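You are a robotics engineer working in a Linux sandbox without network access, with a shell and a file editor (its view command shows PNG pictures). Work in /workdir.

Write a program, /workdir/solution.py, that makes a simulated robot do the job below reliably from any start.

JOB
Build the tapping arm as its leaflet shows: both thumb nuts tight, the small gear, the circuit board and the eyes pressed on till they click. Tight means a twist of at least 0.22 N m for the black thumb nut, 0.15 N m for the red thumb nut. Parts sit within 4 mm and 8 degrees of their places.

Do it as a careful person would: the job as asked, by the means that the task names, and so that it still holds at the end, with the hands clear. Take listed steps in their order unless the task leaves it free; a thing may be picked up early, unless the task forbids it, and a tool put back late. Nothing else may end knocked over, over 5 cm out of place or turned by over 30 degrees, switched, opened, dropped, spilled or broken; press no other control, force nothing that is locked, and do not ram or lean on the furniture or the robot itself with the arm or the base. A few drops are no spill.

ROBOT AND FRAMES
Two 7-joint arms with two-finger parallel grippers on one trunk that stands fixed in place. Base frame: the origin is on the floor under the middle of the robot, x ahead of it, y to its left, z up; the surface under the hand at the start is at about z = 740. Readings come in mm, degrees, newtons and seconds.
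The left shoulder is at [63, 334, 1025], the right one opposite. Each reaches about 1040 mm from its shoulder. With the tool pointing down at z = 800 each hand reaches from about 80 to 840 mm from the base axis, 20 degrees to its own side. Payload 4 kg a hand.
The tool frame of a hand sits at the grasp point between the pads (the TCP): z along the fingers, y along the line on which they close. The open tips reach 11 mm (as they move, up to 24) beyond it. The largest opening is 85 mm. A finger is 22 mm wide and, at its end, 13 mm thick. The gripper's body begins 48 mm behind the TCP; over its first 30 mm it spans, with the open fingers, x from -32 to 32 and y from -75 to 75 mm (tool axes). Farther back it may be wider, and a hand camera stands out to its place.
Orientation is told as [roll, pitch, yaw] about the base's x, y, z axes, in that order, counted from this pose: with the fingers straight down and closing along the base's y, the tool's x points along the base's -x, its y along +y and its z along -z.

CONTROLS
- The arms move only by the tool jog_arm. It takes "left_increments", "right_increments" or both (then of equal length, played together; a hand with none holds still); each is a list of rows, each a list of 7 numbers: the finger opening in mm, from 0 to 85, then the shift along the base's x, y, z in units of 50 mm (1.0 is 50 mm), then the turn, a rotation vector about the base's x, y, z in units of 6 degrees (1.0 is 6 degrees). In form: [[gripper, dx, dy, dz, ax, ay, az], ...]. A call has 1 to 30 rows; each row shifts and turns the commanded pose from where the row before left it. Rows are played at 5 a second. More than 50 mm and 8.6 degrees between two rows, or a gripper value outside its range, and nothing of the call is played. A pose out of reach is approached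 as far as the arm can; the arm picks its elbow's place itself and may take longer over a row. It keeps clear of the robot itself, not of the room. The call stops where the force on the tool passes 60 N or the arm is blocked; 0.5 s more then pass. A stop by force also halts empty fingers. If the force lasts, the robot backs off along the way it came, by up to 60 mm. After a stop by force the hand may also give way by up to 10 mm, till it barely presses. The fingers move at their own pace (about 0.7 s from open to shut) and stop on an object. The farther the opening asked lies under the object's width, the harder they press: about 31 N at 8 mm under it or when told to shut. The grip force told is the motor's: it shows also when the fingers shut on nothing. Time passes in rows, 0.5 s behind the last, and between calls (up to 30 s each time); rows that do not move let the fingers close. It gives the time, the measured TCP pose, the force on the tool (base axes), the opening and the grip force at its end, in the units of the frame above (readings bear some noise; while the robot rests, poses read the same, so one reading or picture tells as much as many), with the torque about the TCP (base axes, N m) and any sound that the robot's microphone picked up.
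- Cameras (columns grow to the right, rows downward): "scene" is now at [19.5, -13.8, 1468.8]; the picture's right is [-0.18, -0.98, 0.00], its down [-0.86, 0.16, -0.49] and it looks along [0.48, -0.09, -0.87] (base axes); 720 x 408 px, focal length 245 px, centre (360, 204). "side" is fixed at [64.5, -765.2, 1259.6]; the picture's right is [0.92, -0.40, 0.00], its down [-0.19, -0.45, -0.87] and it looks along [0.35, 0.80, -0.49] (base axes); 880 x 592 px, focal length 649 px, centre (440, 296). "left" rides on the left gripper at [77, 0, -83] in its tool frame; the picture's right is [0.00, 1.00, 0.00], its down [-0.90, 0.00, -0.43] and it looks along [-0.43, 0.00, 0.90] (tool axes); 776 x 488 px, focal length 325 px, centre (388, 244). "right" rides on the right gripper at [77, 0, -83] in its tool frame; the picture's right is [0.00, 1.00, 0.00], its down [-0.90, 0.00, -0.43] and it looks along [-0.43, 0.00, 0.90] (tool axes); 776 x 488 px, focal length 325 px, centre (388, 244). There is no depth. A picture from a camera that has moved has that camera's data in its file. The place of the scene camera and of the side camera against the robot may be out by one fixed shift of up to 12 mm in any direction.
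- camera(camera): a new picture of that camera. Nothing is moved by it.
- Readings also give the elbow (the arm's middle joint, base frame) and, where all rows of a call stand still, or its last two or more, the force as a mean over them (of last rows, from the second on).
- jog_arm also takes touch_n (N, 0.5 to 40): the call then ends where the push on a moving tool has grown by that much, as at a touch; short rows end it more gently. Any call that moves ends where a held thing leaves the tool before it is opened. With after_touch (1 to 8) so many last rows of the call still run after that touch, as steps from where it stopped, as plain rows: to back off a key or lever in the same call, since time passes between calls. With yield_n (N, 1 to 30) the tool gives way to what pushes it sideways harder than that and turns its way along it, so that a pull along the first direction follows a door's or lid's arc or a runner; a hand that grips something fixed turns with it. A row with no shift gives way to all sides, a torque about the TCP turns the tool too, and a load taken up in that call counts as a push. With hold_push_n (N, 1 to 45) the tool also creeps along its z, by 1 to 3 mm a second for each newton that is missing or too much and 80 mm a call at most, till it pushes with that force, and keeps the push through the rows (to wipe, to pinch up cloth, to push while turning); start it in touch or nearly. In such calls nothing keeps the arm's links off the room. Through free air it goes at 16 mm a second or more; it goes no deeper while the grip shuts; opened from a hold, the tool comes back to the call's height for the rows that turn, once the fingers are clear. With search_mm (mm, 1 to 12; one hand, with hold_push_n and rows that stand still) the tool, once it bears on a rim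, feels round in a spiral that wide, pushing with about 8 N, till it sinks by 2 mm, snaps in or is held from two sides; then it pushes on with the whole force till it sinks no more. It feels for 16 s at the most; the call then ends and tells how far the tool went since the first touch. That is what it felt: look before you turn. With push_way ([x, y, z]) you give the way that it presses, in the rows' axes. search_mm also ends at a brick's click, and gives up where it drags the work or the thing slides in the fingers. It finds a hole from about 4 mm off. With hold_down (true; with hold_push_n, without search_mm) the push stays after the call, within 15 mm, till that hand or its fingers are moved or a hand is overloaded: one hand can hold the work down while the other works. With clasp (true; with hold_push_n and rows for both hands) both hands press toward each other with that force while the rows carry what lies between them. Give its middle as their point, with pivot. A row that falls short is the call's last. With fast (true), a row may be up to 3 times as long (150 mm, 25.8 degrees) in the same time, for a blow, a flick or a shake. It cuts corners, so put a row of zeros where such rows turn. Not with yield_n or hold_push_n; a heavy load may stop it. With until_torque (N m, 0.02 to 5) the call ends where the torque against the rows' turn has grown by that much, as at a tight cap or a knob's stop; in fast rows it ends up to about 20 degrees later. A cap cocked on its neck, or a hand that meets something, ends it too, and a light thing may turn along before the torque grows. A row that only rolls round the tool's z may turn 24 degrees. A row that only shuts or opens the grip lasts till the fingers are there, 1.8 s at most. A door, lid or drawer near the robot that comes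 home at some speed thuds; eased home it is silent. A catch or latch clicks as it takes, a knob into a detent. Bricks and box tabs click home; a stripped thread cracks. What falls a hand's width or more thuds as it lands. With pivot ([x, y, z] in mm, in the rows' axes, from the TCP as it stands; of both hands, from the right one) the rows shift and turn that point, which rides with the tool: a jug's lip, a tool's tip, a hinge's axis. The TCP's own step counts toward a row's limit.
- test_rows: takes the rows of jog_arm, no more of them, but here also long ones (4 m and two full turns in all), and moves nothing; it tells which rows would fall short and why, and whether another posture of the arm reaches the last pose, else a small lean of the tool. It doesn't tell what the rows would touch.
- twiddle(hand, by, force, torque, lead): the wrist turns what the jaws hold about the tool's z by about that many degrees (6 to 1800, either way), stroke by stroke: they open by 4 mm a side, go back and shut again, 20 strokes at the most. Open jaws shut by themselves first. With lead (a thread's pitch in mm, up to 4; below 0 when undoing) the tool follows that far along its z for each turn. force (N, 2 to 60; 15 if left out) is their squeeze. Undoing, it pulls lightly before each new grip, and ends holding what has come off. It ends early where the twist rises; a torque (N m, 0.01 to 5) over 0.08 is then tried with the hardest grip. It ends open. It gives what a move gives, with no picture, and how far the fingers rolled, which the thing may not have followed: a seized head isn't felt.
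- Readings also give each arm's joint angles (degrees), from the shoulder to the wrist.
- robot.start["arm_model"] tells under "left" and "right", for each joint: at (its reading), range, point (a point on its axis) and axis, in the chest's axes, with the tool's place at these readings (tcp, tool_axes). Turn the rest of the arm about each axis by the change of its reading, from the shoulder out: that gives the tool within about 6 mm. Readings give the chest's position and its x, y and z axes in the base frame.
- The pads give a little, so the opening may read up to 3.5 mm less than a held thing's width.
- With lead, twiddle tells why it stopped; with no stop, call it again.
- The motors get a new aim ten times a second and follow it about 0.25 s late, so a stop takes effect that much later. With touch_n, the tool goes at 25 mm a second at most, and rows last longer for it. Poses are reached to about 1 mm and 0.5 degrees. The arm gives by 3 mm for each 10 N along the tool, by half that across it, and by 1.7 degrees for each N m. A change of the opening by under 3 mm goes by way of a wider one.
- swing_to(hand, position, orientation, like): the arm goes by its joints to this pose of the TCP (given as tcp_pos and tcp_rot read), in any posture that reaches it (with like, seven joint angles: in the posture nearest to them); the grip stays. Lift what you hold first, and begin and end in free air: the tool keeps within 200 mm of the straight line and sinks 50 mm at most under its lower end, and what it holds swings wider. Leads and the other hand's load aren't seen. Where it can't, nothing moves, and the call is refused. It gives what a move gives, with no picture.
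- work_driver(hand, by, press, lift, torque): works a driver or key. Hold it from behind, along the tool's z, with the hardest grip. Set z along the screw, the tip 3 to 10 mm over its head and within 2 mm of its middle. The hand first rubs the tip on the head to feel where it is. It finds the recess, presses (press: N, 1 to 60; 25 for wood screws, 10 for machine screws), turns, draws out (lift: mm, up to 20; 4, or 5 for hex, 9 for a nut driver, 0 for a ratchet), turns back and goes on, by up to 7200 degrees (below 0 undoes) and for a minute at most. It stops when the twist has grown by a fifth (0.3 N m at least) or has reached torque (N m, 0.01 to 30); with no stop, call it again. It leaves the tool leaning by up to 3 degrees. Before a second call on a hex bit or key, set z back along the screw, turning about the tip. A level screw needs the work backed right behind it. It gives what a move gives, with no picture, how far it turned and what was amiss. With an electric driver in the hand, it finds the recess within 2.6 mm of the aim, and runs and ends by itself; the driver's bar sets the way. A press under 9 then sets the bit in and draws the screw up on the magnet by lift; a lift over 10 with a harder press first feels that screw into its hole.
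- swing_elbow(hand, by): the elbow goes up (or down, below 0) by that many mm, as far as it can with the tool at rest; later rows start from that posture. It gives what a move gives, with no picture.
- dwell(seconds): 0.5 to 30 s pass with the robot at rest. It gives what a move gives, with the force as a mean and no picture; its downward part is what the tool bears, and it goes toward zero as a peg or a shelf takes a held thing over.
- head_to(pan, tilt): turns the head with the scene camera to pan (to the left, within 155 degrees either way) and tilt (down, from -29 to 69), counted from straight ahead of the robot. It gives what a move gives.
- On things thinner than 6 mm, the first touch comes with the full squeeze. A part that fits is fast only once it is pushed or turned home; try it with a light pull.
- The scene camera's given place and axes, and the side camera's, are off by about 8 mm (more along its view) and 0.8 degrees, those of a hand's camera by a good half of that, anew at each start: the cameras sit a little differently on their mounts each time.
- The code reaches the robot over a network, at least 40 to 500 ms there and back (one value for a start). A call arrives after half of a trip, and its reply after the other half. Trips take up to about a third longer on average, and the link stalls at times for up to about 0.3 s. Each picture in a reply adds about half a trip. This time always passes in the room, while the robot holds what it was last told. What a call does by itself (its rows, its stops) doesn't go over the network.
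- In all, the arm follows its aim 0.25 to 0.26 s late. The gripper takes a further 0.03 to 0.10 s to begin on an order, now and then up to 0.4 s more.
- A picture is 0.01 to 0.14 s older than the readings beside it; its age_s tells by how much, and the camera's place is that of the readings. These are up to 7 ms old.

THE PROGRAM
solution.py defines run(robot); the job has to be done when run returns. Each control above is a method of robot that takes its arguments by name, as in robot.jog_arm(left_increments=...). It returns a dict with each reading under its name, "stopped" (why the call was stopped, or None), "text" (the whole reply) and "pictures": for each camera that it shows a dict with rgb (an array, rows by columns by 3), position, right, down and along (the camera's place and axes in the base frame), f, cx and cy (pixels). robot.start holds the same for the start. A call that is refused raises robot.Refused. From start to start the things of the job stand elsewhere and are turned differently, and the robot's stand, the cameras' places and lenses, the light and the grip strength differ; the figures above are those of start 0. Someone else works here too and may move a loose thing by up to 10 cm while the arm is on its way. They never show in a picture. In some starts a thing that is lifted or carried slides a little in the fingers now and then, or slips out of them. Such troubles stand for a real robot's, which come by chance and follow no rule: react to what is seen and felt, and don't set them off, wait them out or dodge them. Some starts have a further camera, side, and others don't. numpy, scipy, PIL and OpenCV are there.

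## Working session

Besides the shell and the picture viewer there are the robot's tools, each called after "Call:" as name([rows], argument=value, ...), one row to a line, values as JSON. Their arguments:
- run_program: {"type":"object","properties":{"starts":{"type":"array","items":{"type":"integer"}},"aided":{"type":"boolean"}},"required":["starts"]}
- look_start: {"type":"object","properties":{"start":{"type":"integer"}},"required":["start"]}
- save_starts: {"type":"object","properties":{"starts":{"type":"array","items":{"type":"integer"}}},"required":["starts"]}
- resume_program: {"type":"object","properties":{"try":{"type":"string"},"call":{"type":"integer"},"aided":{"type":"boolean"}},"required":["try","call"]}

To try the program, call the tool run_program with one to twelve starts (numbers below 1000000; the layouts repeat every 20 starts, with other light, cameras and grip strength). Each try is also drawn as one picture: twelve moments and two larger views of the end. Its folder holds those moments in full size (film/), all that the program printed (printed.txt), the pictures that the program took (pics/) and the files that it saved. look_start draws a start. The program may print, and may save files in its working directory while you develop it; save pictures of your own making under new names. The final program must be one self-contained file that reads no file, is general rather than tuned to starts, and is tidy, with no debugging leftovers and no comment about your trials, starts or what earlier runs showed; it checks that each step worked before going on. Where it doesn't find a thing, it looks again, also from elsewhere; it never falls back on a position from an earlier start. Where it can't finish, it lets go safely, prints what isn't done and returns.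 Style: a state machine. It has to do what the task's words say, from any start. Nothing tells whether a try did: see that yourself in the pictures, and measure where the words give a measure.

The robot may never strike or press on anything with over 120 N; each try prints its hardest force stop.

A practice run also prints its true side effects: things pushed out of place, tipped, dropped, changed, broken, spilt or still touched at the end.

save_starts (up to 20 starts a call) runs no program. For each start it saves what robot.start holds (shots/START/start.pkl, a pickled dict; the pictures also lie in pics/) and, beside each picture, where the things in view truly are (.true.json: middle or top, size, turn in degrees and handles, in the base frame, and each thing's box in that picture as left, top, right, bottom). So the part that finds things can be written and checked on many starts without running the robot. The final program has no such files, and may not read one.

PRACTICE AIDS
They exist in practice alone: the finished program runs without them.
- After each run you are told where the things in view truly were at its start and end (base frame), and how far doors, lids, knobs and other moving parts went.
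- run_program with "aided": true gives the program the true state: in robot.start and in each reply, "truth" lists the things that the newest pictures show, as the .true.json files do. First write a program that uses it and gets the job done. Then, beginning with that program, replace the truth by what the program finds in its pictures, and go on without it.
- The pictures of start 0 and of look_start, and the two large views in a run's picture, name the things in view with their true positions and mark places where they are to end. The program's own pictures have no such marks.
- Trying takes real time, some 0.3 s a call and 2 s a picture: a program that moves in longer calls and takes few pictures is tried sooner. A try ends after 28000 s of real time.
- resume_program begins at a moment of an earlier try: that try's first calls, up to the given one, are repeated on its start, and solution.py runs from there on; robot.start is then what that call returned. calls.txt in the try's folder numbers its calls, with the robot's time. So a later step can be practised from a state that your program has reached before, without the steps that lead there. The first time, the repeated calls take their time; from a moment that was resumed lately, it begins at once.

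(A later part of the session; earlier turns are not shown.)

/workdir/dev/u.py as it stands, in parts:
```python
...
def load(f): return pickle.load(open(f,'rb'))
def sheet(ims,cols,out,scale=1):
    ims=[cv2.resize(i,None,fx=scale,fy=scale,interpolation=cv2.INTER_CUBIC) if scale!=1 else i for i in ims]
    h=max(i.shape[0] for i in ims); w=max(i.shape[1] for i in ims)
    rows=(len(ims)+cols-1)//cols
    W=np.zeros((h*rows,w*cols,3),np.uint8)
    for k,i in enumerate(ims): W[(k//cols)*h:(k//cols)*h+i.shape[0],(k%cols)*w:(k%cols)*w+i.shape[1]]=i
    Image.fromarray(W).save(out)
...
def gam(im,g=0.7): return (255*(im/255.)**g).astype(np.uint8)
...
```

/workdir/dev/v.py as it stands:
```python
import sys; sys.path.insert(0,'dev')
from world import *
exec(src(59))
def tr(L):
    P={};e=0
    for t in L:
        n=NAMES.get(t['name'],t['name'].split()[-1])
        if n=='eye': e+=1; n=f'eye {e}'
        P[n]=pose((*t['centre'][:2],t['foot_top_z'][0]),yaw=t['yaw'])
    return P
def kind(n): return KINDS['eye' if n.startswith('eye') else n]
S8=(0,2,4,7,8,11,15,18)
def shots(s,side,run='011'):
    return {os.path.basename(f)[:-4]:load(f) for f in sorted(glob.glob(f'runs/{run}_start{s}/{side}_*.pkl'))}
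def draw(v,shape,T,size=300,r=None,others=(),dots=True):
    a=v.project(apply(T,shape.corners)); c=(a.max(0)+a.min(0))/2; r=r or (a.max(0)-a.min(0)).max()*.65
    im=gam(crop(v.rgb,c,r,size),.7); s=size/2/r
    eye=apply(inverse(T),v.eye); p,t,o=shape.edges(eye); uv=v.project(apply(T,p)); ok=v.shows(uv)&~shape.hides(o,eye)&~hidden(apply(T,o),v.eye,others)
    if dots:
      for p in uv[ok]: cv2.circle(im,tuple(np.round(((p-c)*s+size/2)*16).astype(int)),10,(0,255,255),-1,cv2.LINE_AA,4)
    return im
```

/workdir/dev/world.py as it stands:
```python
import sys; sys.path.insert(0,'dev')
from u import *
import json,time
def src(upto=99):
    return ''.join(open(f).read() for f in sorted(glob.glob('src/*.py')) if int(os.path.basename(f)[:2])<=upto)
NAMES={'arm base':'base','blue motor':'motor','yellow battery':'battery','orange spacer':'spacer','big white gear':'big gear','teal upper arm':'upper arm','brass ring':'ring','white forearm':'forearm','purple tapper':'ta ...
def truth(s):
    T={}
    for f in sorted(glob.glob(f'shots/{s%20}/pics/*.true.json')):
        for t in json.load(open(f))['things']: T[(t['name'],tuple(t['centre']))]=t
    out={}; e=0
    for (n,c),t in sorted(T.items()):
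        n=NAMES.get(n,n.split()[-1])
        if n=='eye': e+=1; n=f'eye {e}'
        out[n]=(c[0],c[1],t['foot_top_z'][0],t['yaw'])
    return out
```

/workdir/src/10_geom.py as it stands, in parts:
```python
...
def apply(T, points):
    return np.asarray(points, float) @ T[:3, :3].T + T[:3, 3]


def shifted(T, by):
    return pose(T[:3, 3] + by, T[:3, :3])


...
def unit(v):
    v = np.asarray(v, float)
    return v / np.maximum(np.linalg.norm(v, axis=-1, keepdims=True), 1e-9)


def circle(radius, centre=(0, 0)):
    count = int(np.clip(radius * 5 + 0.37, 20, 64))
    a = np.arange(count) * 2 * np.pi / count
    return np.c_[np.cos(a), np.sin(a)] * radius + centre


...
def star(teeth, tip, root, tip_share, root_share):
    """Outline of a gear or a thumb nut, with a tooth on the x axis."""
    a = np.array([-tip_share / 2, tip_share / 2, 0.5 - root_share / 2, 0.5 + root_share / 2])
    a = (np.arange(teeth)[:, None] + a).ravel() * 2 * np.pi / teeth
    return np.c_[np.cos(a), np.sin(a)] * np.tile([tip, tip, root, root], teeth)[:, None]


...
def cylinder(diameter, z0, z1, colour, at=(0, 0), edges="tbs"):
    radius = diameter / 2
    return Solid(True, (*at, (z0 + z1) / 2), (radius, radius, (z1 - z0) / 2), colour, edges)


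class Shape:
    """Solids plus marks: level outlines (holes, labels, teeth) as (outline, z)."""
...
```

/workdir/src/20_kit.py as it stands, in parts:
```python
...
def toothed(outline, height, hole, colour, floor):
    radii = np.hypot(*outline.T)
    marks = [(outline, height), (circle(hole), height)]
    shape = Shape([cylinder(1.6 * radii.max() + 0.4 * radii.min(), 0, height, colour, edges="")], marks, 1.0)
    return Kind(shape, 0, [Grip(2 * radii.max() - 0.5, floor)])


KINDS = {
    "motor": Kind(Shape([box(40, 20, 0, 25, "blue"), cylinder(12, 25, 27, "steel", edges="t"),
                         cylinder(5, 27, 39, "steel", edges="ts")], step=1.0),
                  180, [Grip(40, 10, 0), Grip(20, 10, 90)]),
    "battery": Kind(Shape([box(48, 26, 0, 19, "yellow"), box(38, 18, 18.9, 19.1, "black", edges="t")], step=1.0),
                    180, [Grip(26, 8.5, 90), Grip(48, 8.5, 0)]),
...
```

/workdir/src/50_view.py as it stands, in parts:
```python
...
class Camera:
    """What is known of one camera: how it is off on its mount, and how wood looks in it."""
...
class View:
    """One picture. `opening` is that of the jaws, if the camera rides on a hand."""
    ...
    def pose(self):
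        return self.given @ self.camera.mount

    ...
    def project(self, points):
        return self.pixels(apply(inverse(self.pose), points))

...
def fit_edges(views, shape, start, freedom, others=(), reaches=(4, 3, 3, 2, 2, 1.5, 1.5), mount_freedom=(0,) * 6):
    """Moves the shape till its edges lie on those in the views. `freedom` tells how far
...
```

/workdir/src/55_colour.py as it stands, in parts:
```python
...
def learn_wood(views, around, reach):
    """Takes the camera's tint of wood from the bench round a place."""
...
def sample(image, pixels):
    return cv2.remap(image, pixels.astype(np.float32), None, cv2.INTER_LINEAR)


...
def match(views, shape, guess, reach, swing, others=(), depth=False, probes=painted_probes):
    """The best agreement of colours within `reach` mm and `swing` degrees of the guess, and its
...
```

```bash
cd /workdir && ls runs/010_start13/pics | head -8; ls runs/010_start13/pics | wc -l; grep -c camera runs/010_start13/calls.txt; head -c 600 runs/010_start13/calls.txt; cat runs/010_start13/pics/$(ls runs/010_start13/pics | grep json | sed -n 6p) | head -c 500; df -h /workdir | tail -1; du -sh runs; cat dev/offplan.py
```

```text
242_right.json
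242_right.png
247_right.json
247_right.png
256_right.json
256_right.png
267_right.json
267_right.png
34
50
1 1.0 s jog_arm
2 4.5 s swing_to
3 8.0 s jog_arm
4 9.7 s jog_arm
5 12.7 s swing_to
6 16.2 s jog_arm
7 22.1 s jog_arm
8 22.3 s camera
9 24.4 s jog_arm
10 25.5 s jog_arm
11 26.6 s jog_arm
12 27.7 s jog_arm
13 28.6 s jog_arm
14 30.1 s jog_arm
15 31.8 s jog_arm
16 33.7 s jog_arm
17 38.1 s jog_arm
18 38.5 s camera
19 39.8 s jog_arm
20 40.7 s jog_arm
21 41.8 s jog_arm
22 42.9 s jog_arm
23 45.6 s jog_arm
24 46.9 s jog_arm
25 48.5 s jog_arm
26 48.9 s camera
27 53.2 s jog_arm
28 53.4 s camera
29 55.5 s jog_arm
30 56.6 s jog_arm
31 57.8 s jog_arm
32 58.9 s jog_arm
33 59.8 s jog_arm
34 61.2 s jog_arm
35 {"position": [505.3, 0.9, 986.8], "right": [1.0, -0.0038, -0.0001], "down": [-0.0034, -0.9024, 0.4309], "along": [-0.0017, -0.4309, -0.9024], "f": 324.9, "cx": 388.0, "cy": 244.0, "age_s": 0.093}/dev/vda        252G  2.2G   79G   3% /
650M	runs
from world import *
exec(src(35))
SEQ=[('battery',(*BATTERY_BAY,18),0),('motor',(*MOTOR_BAY,18),0),('board',(*SOCKET,21.5),0),('small gear',(*MOTOR_BAY,45),0),('spacer',(*POST,18),0),('big gear',(*POST,47),0),('upper arm',(-10,20,57),0),('ring',(*POST,70),0),('black nut',(*POST,79),0),
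('forearm',(67.5,-10,70),-53.13),('tapper',(*CUP,18),0),('red nut',(*ELBOW,84),0),('eye 1',(72+13.6,-16+10.2,83),0),('eye 2',(72-13.6,-16-10.2,83),0)]
for s in map(int,sys.argv[1:]):
    t0=time.time(); tr=truth(s); P={n:pose(v[:3],yaw=v[3]) for n,v in tr.items()}
    Tx,Ty=tr['tapper'][:2]; K=lambda n:KINDS[n.rstrip(' 12')]
    lf=P.get('leaflet',pose((Tx+237,Ty+330,740),yaw=-90)); 
    fixed=[(SURROUNDINGS,pose((Tx-150,Ty+710,740))),(BASE,P['base']),(LEAFLET,lf@pose(yaw=90)),(BLOCK,pose((Tx,Ty,740)))]
    out=[]
    for n,at,yw in SEQ:
        tgt=P['base']@pose(at,yaw=yw); others=fixed+[(K(m).shape,P[m]) for m,_,_ in SEQ if m!=n]
        G=grasps(K(n),P[n],tgt,Relief(others),leans=(0,) if 'nut' in n else LEANS)
        r='NONE'
        for g in G[:4]:
            load=apply(inverse(tool_pose(g.pick))@P[n],K(n).shape.corners)
            rt=find_route(g.side,g.pick+55*UP,at_height(g.place,max(g.place[2]+20,740+130 if at[2]>40 or n in('spacer','tapper') else 0)),Relief(others),g.grip.width,load)
            if rt: r=f'{g.side[0]}{g.cost:.1f} l{g.pick[4]:.0f} z{rt[0][2]-740:.0f}/{len(rt)}'; break
            r='NOROUTE'
        out.append(f'{n}:{r}'); P[n]=tgt
    print(s,'%.0fs'%(time.time()-t0),' | '.join(out))
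```

```bash
cd /workdir && python - <<'E'
import sys; sys.path.insert(0,'dev')
from world import *
F=[f'runs/008_start13/{n}_over.pkl' for n in 'battery motor board small_gear spacer big_gear upper_arm ring black_nut'.split()]+[f'runs/010_start13/{n}_over.pkl' for n in 'forearm tapper red_nut eye'.split()]+['runs/010_start13/end.pkl','runs/010_start13/forearm_after.pkl']
sheet([gam(load(f)['pic']['rgb'][100:488,200:576]) for f in F],5,'dev/t.png')
E
```

```text
(no output)
```

View /workdir/dev/t.png

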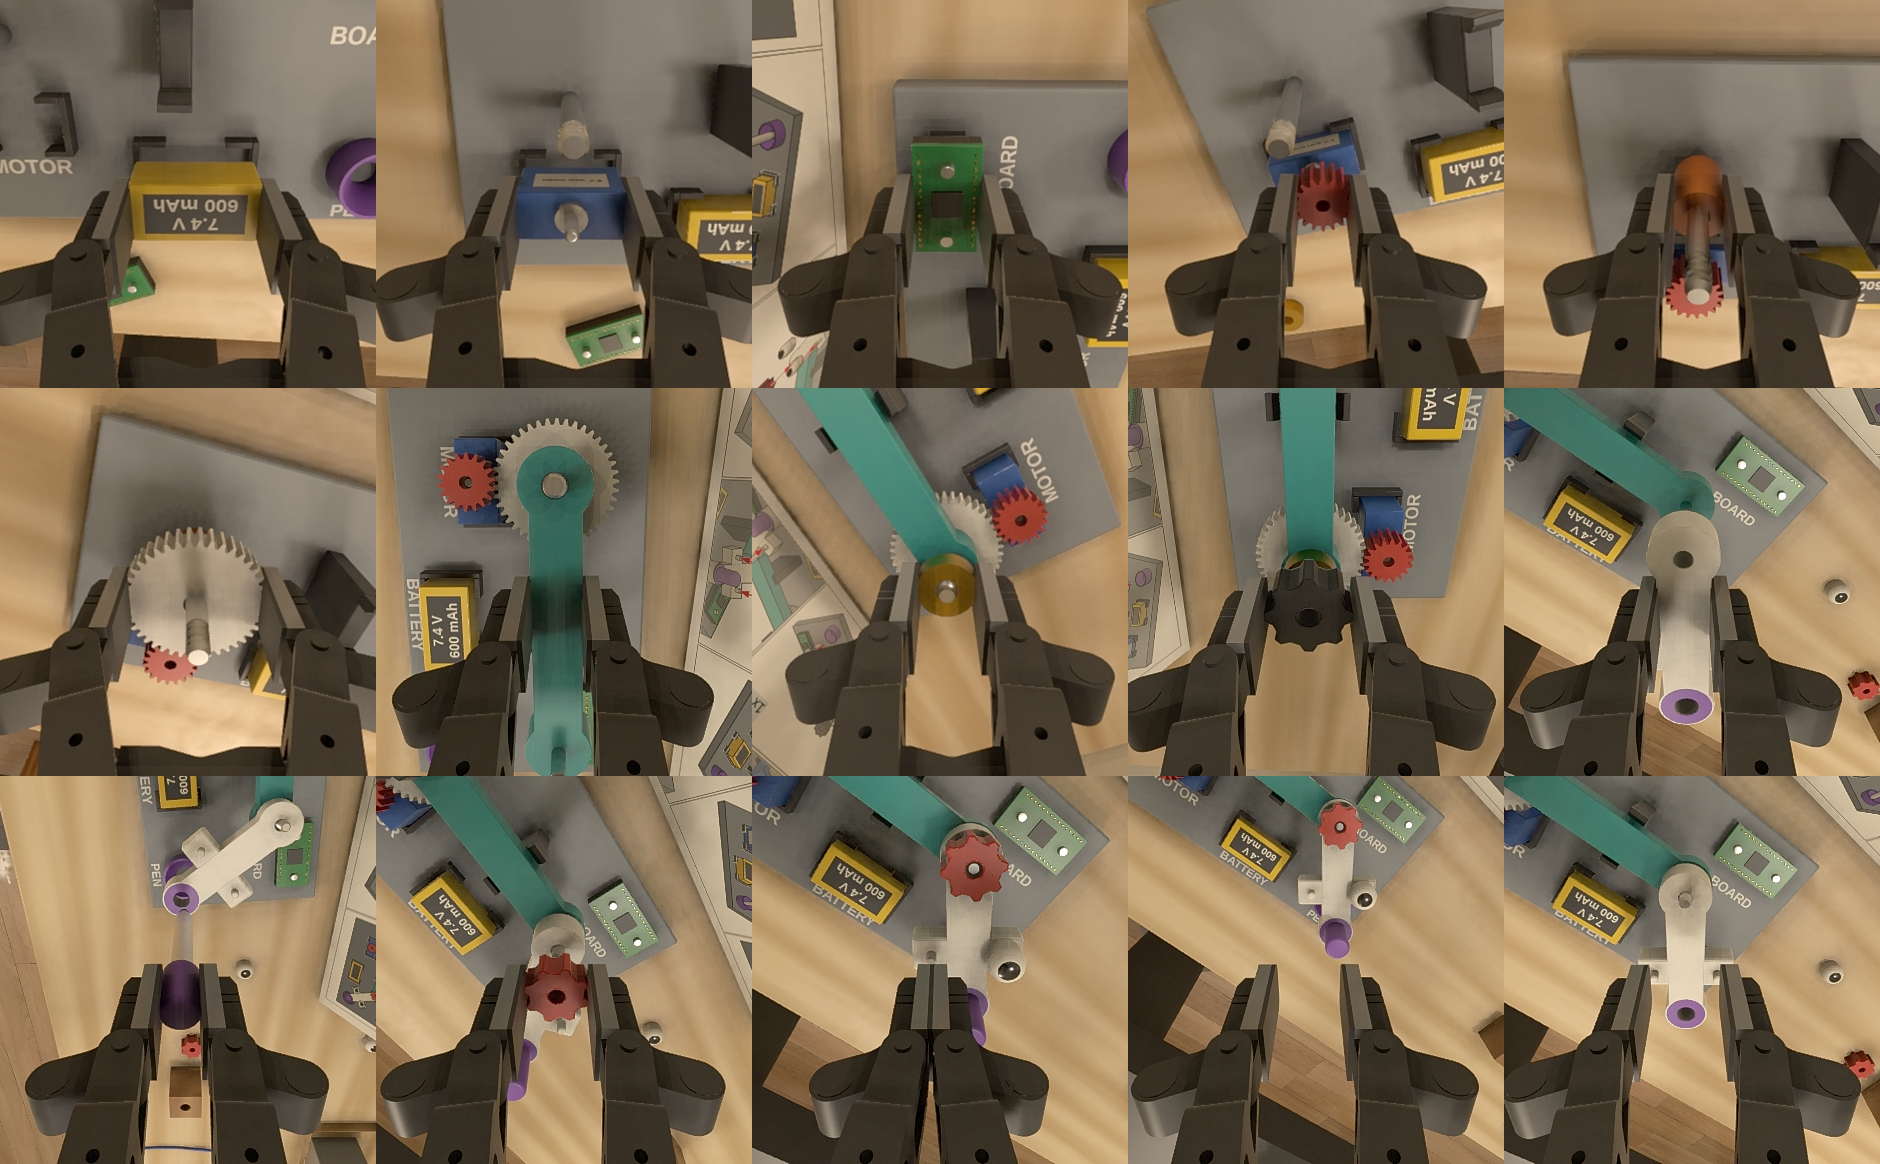

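```bash
cd /workdir && cat > dev/t6.py <<'E'
from v import *
ims=[]
for run in ('008',):
  for n in ('small gear','big gear','black nut'):
    d=load(f'runs/{run}_start13/{n.replace(" ","_")}_hover.pkl'); P=tr(d['truth']); cam=Camera('x'); v=View(cam,d['pic'],d['width']); learn_wood([v],P[n][:2,3],100)
    k=KINDS[n]; sc,T=match([v],k.shape,P[n],10,0,depth=True); h=k.shape.high[2]; R=k.shape.radius
    a=np.arange(720)*np.pi/360; rs=np.arange(R*.7,R*1.15,.1)
    pol=sample(v.rgb,v.project(apply(T,np.stack(np.broadcast_arrays(rs[:,None]*np.cos(a),rs[:,None]*np.sin(a),h),-1)))).astype(float)
    F=np.abs(np.fft.rfft(pol,axis=1)).sum((0,2)); F[:6]=0; print(n,sc,np.argsort(-F)[:4],np.sort(F)[::-1][:4].round(-3),T[:3,3]-P[n][:3,3])
    best=max((fit_edges([v],k.shape,T@pose(yaw=y),[2,2,3,0,0,5]) for y in np.arange(0,45 if 'nut' in n else 20 if 'small' in n else 9,3)),key=lambda f:f.support); print(best.support,best.pose[:3,3]-P[n][:3,3])
    ims.append(draw(v,k.shape,best.pose,500))
sheet(ims,3,'dev/t.png')
E
python dev/t6.py
```

```text
small gear 0.8383833422669071 [15 17 14 20] [185000. 161000. 152000. 142000.] [ 1.261 -2.859  4.526]
0.32118842349304366 [ 3.079 -3.337  5.738]
big gear 0.8796305053615319 [41 43 44 40] [821000. 677000. 601000. 543000.] [ 2.375 -1.767  3.617]
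0.3850585751283188 [ 1.395 -2.404  1.62 ]Traceback (most recent call last):
  File "/workdir/dev/t6.py", line 5, in <module>
    d=load(f'runs/{run}_start13/{n.replace(" ","_")}_hover.pkl'); P=tr(d['truth']); cam=Camera('x'); v=View(cam,d['pic'],d['width']); learn_wood([v],P[n][:2,3],100)
                                                                    ~~^^^^^^^^^^^^
  File "/workdir/dev/v.py", line 9, in tr
    P[n]=pose((*t['centre'][:2],t['foot_top_z'][0]),yaw=t['yaw'])
                                ~^^^^^^^^^^^^^^
KeyError: 'foot_top_z'
```

View /workdir/dev/t.png

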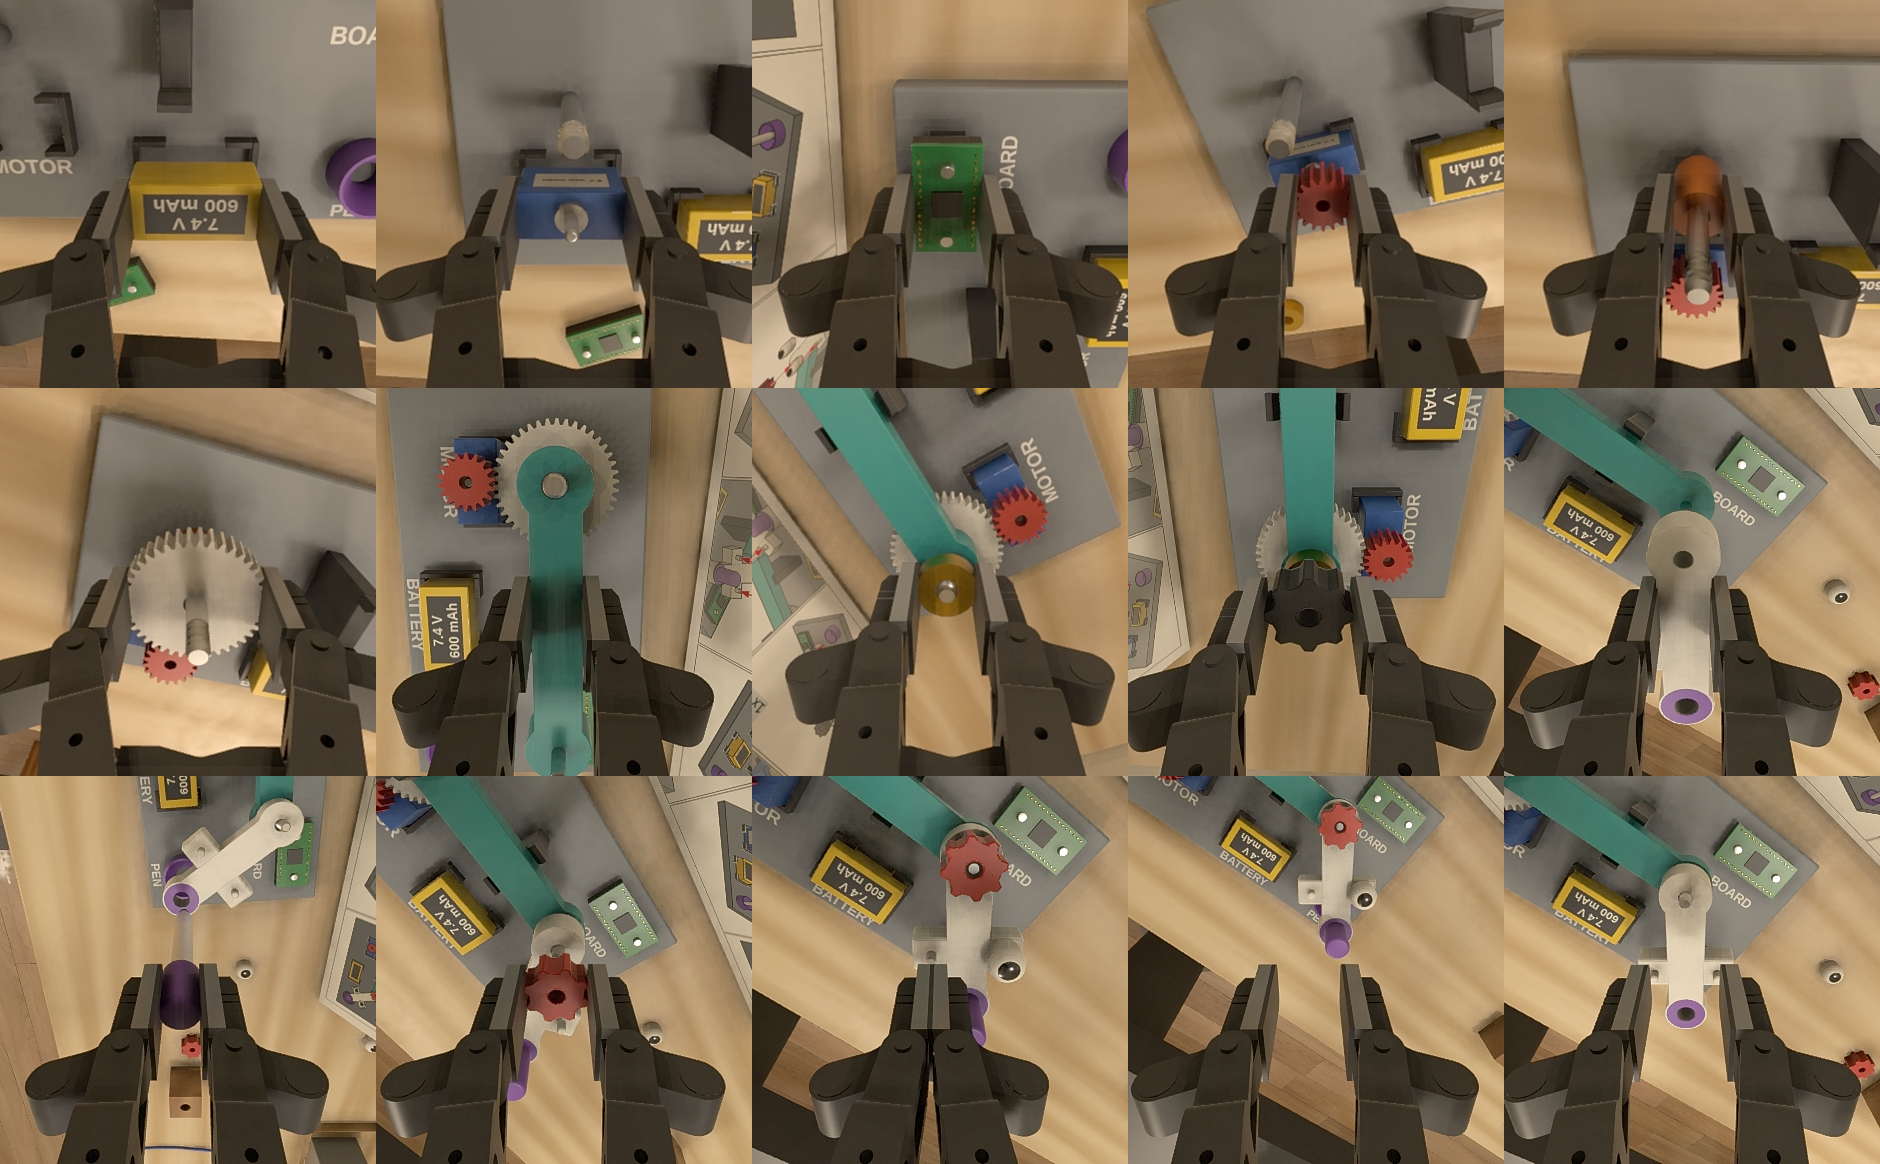

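```bash
cd /workdir && sed -i "s/P\[n\]=pose((\*t\['centre'\]\[:2\],t\['foot_top_z'\]\[0\]),yaw=t\['yaw'\])/P[n]=pose((*t['centre'][:2],t.get('foot_top_z',[740])[0]),yaw=t.get('yaw',0))/" dev/v.py && cat > dev/t6.py <<'E'
from v import *
ims=[]
for n,Ns,par,h,hole in (('small gear',(14,15,16,17,18),[10.5,8.5,.2,.3],13,2.4),('big gear',(40,41,42,43,44),[25.5,23,.25,.3],10,4.4)):
    d=load(f'runs/008_start13/{n.replace(" ","_")}_hover.pkl'); P=tr(d['truth']); cam=Camera('x'); v=View(cam,d['pic'],d['width']); learn_wood([v],P[n][:2,3],100)
    k=KINDS[n]; sc,T=match([v],k.shape,P[n],10,0)
    mk=lambda N,p,hole=hole:toothed(star(N,*p),h,hole,'red',3).shape
    R=[]
    for N in Ns:
        f=max((fit_edges([v],mk(N,par),T@pose(yaw=y),[2,2,0,0,0,5]) for y in np.arange(4)*90/N),key=lambda f:f.support); R.append((f.support,N,f.pose)); print(n,N,round(f.support,2),end='; ')
    b,N,T=max(R,key=lambda r:r[0]); par=np.array(par+[hole])
    for it in range(3):
        for i,st in enumerate((.25,.25,.05,.05,.15)):
            for sg in (1,-1):
                while True:
                    q=par.copy(); q[i]+=sg*st; f=fit_edges([v],mk(N,q[:4],q[4]),T,[2,2,0,0,0,5],reaches=(2,1.5,1.5))
                    if f.support>b+.003 and q[i]>0.04: b,par,T=f.support,q,f.pose
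                    else: break
    print('\n',N,par,b,T[:3,3]-P[n][:3,3]); ims.append(draw(v,mk(N,par[:4],par[4]),T,450))
sheet(ims,3,'dev/t.png')
E
python dev/t6.py
```

```text
small gear 14 0.22; small gear 15 0.22; small gear 16 0.32; small gear 17 0.32; small gear 18 0.25; 
 17 [10.25  8.75  0.3   0.25  2.1 ] 0.4197836097222336 [-0.039 -2.822  0.   ]
big gear 40 0.39; big gear 41 0.3; big gear 42 0.22; big gear 43 0.21; big gear 44 0.22; 
 40 [25.75 23.    0.25  0.3   4.1 ] 0.404147359118802 [ 0.241 -2.412  0.   ]
```

View /workdir/dev/t.png

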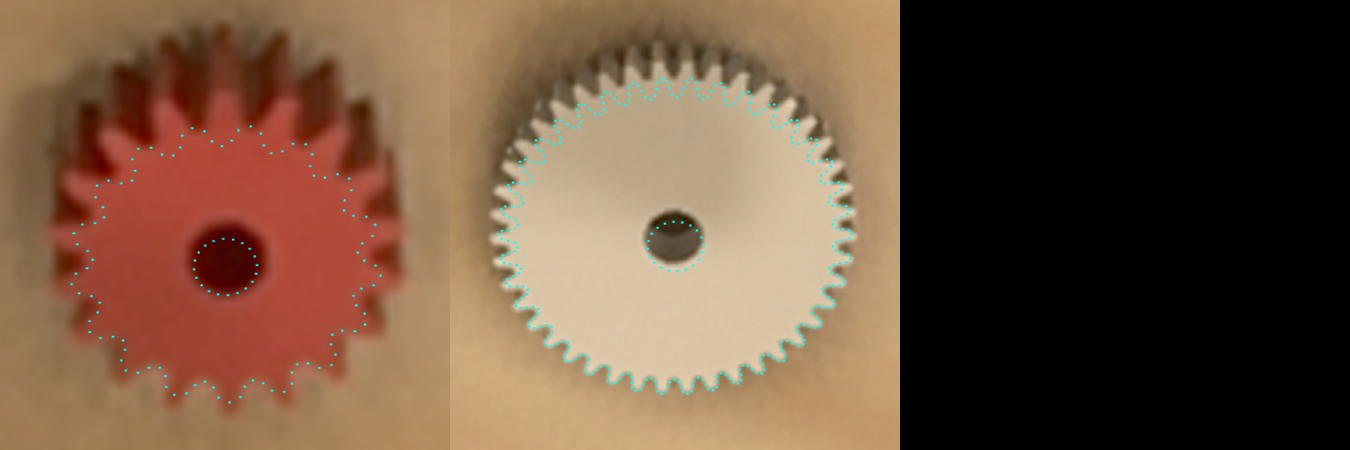

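```bash
cd /workdir && python - <<'E'
s=open('dev/t6.py').read()
s=s.replace("(14,15,16,17,18),[10.5,8.5,.2,.3]","(18,),[11.2,9,.2,.3]").replace("(40,41,42,43,44)","(40,42,44)").replace("[2,2,0,0,0,5]","[2,2,4,0,0,5]")
s=s.replace("sc,T=match([v],k.shape,P[n],10,0)","sc,T=match([v],k.shape,P[n],10,0); T=fit_edges([v],Shape([cylinder(20,0,h,'r',edges='')],[(circle(hole),h)],.5),T,[3,3,0,0,0,0],reaches=(8,6,4,3,2)).pose; T=shifted(T,unit(v.eye-apply(T,[0,0,h]))*3)")
open('dev/t6.py','w').write(s)
E
python dev/t6.py
```

```text
small gear 18 0.67; 
 18 [10.95  9.    0.3   0.3   2.4 ] 0.7047000537450945 [ 5.296 -3.664  9.394]
big gear 40 0.26; big gear 42 0.73; big gear 44 0.29; 
 42 [25.25 23.    0.3   0.3   3.95] 0.8671619858513431 [5.014 0.239 7.909]
```

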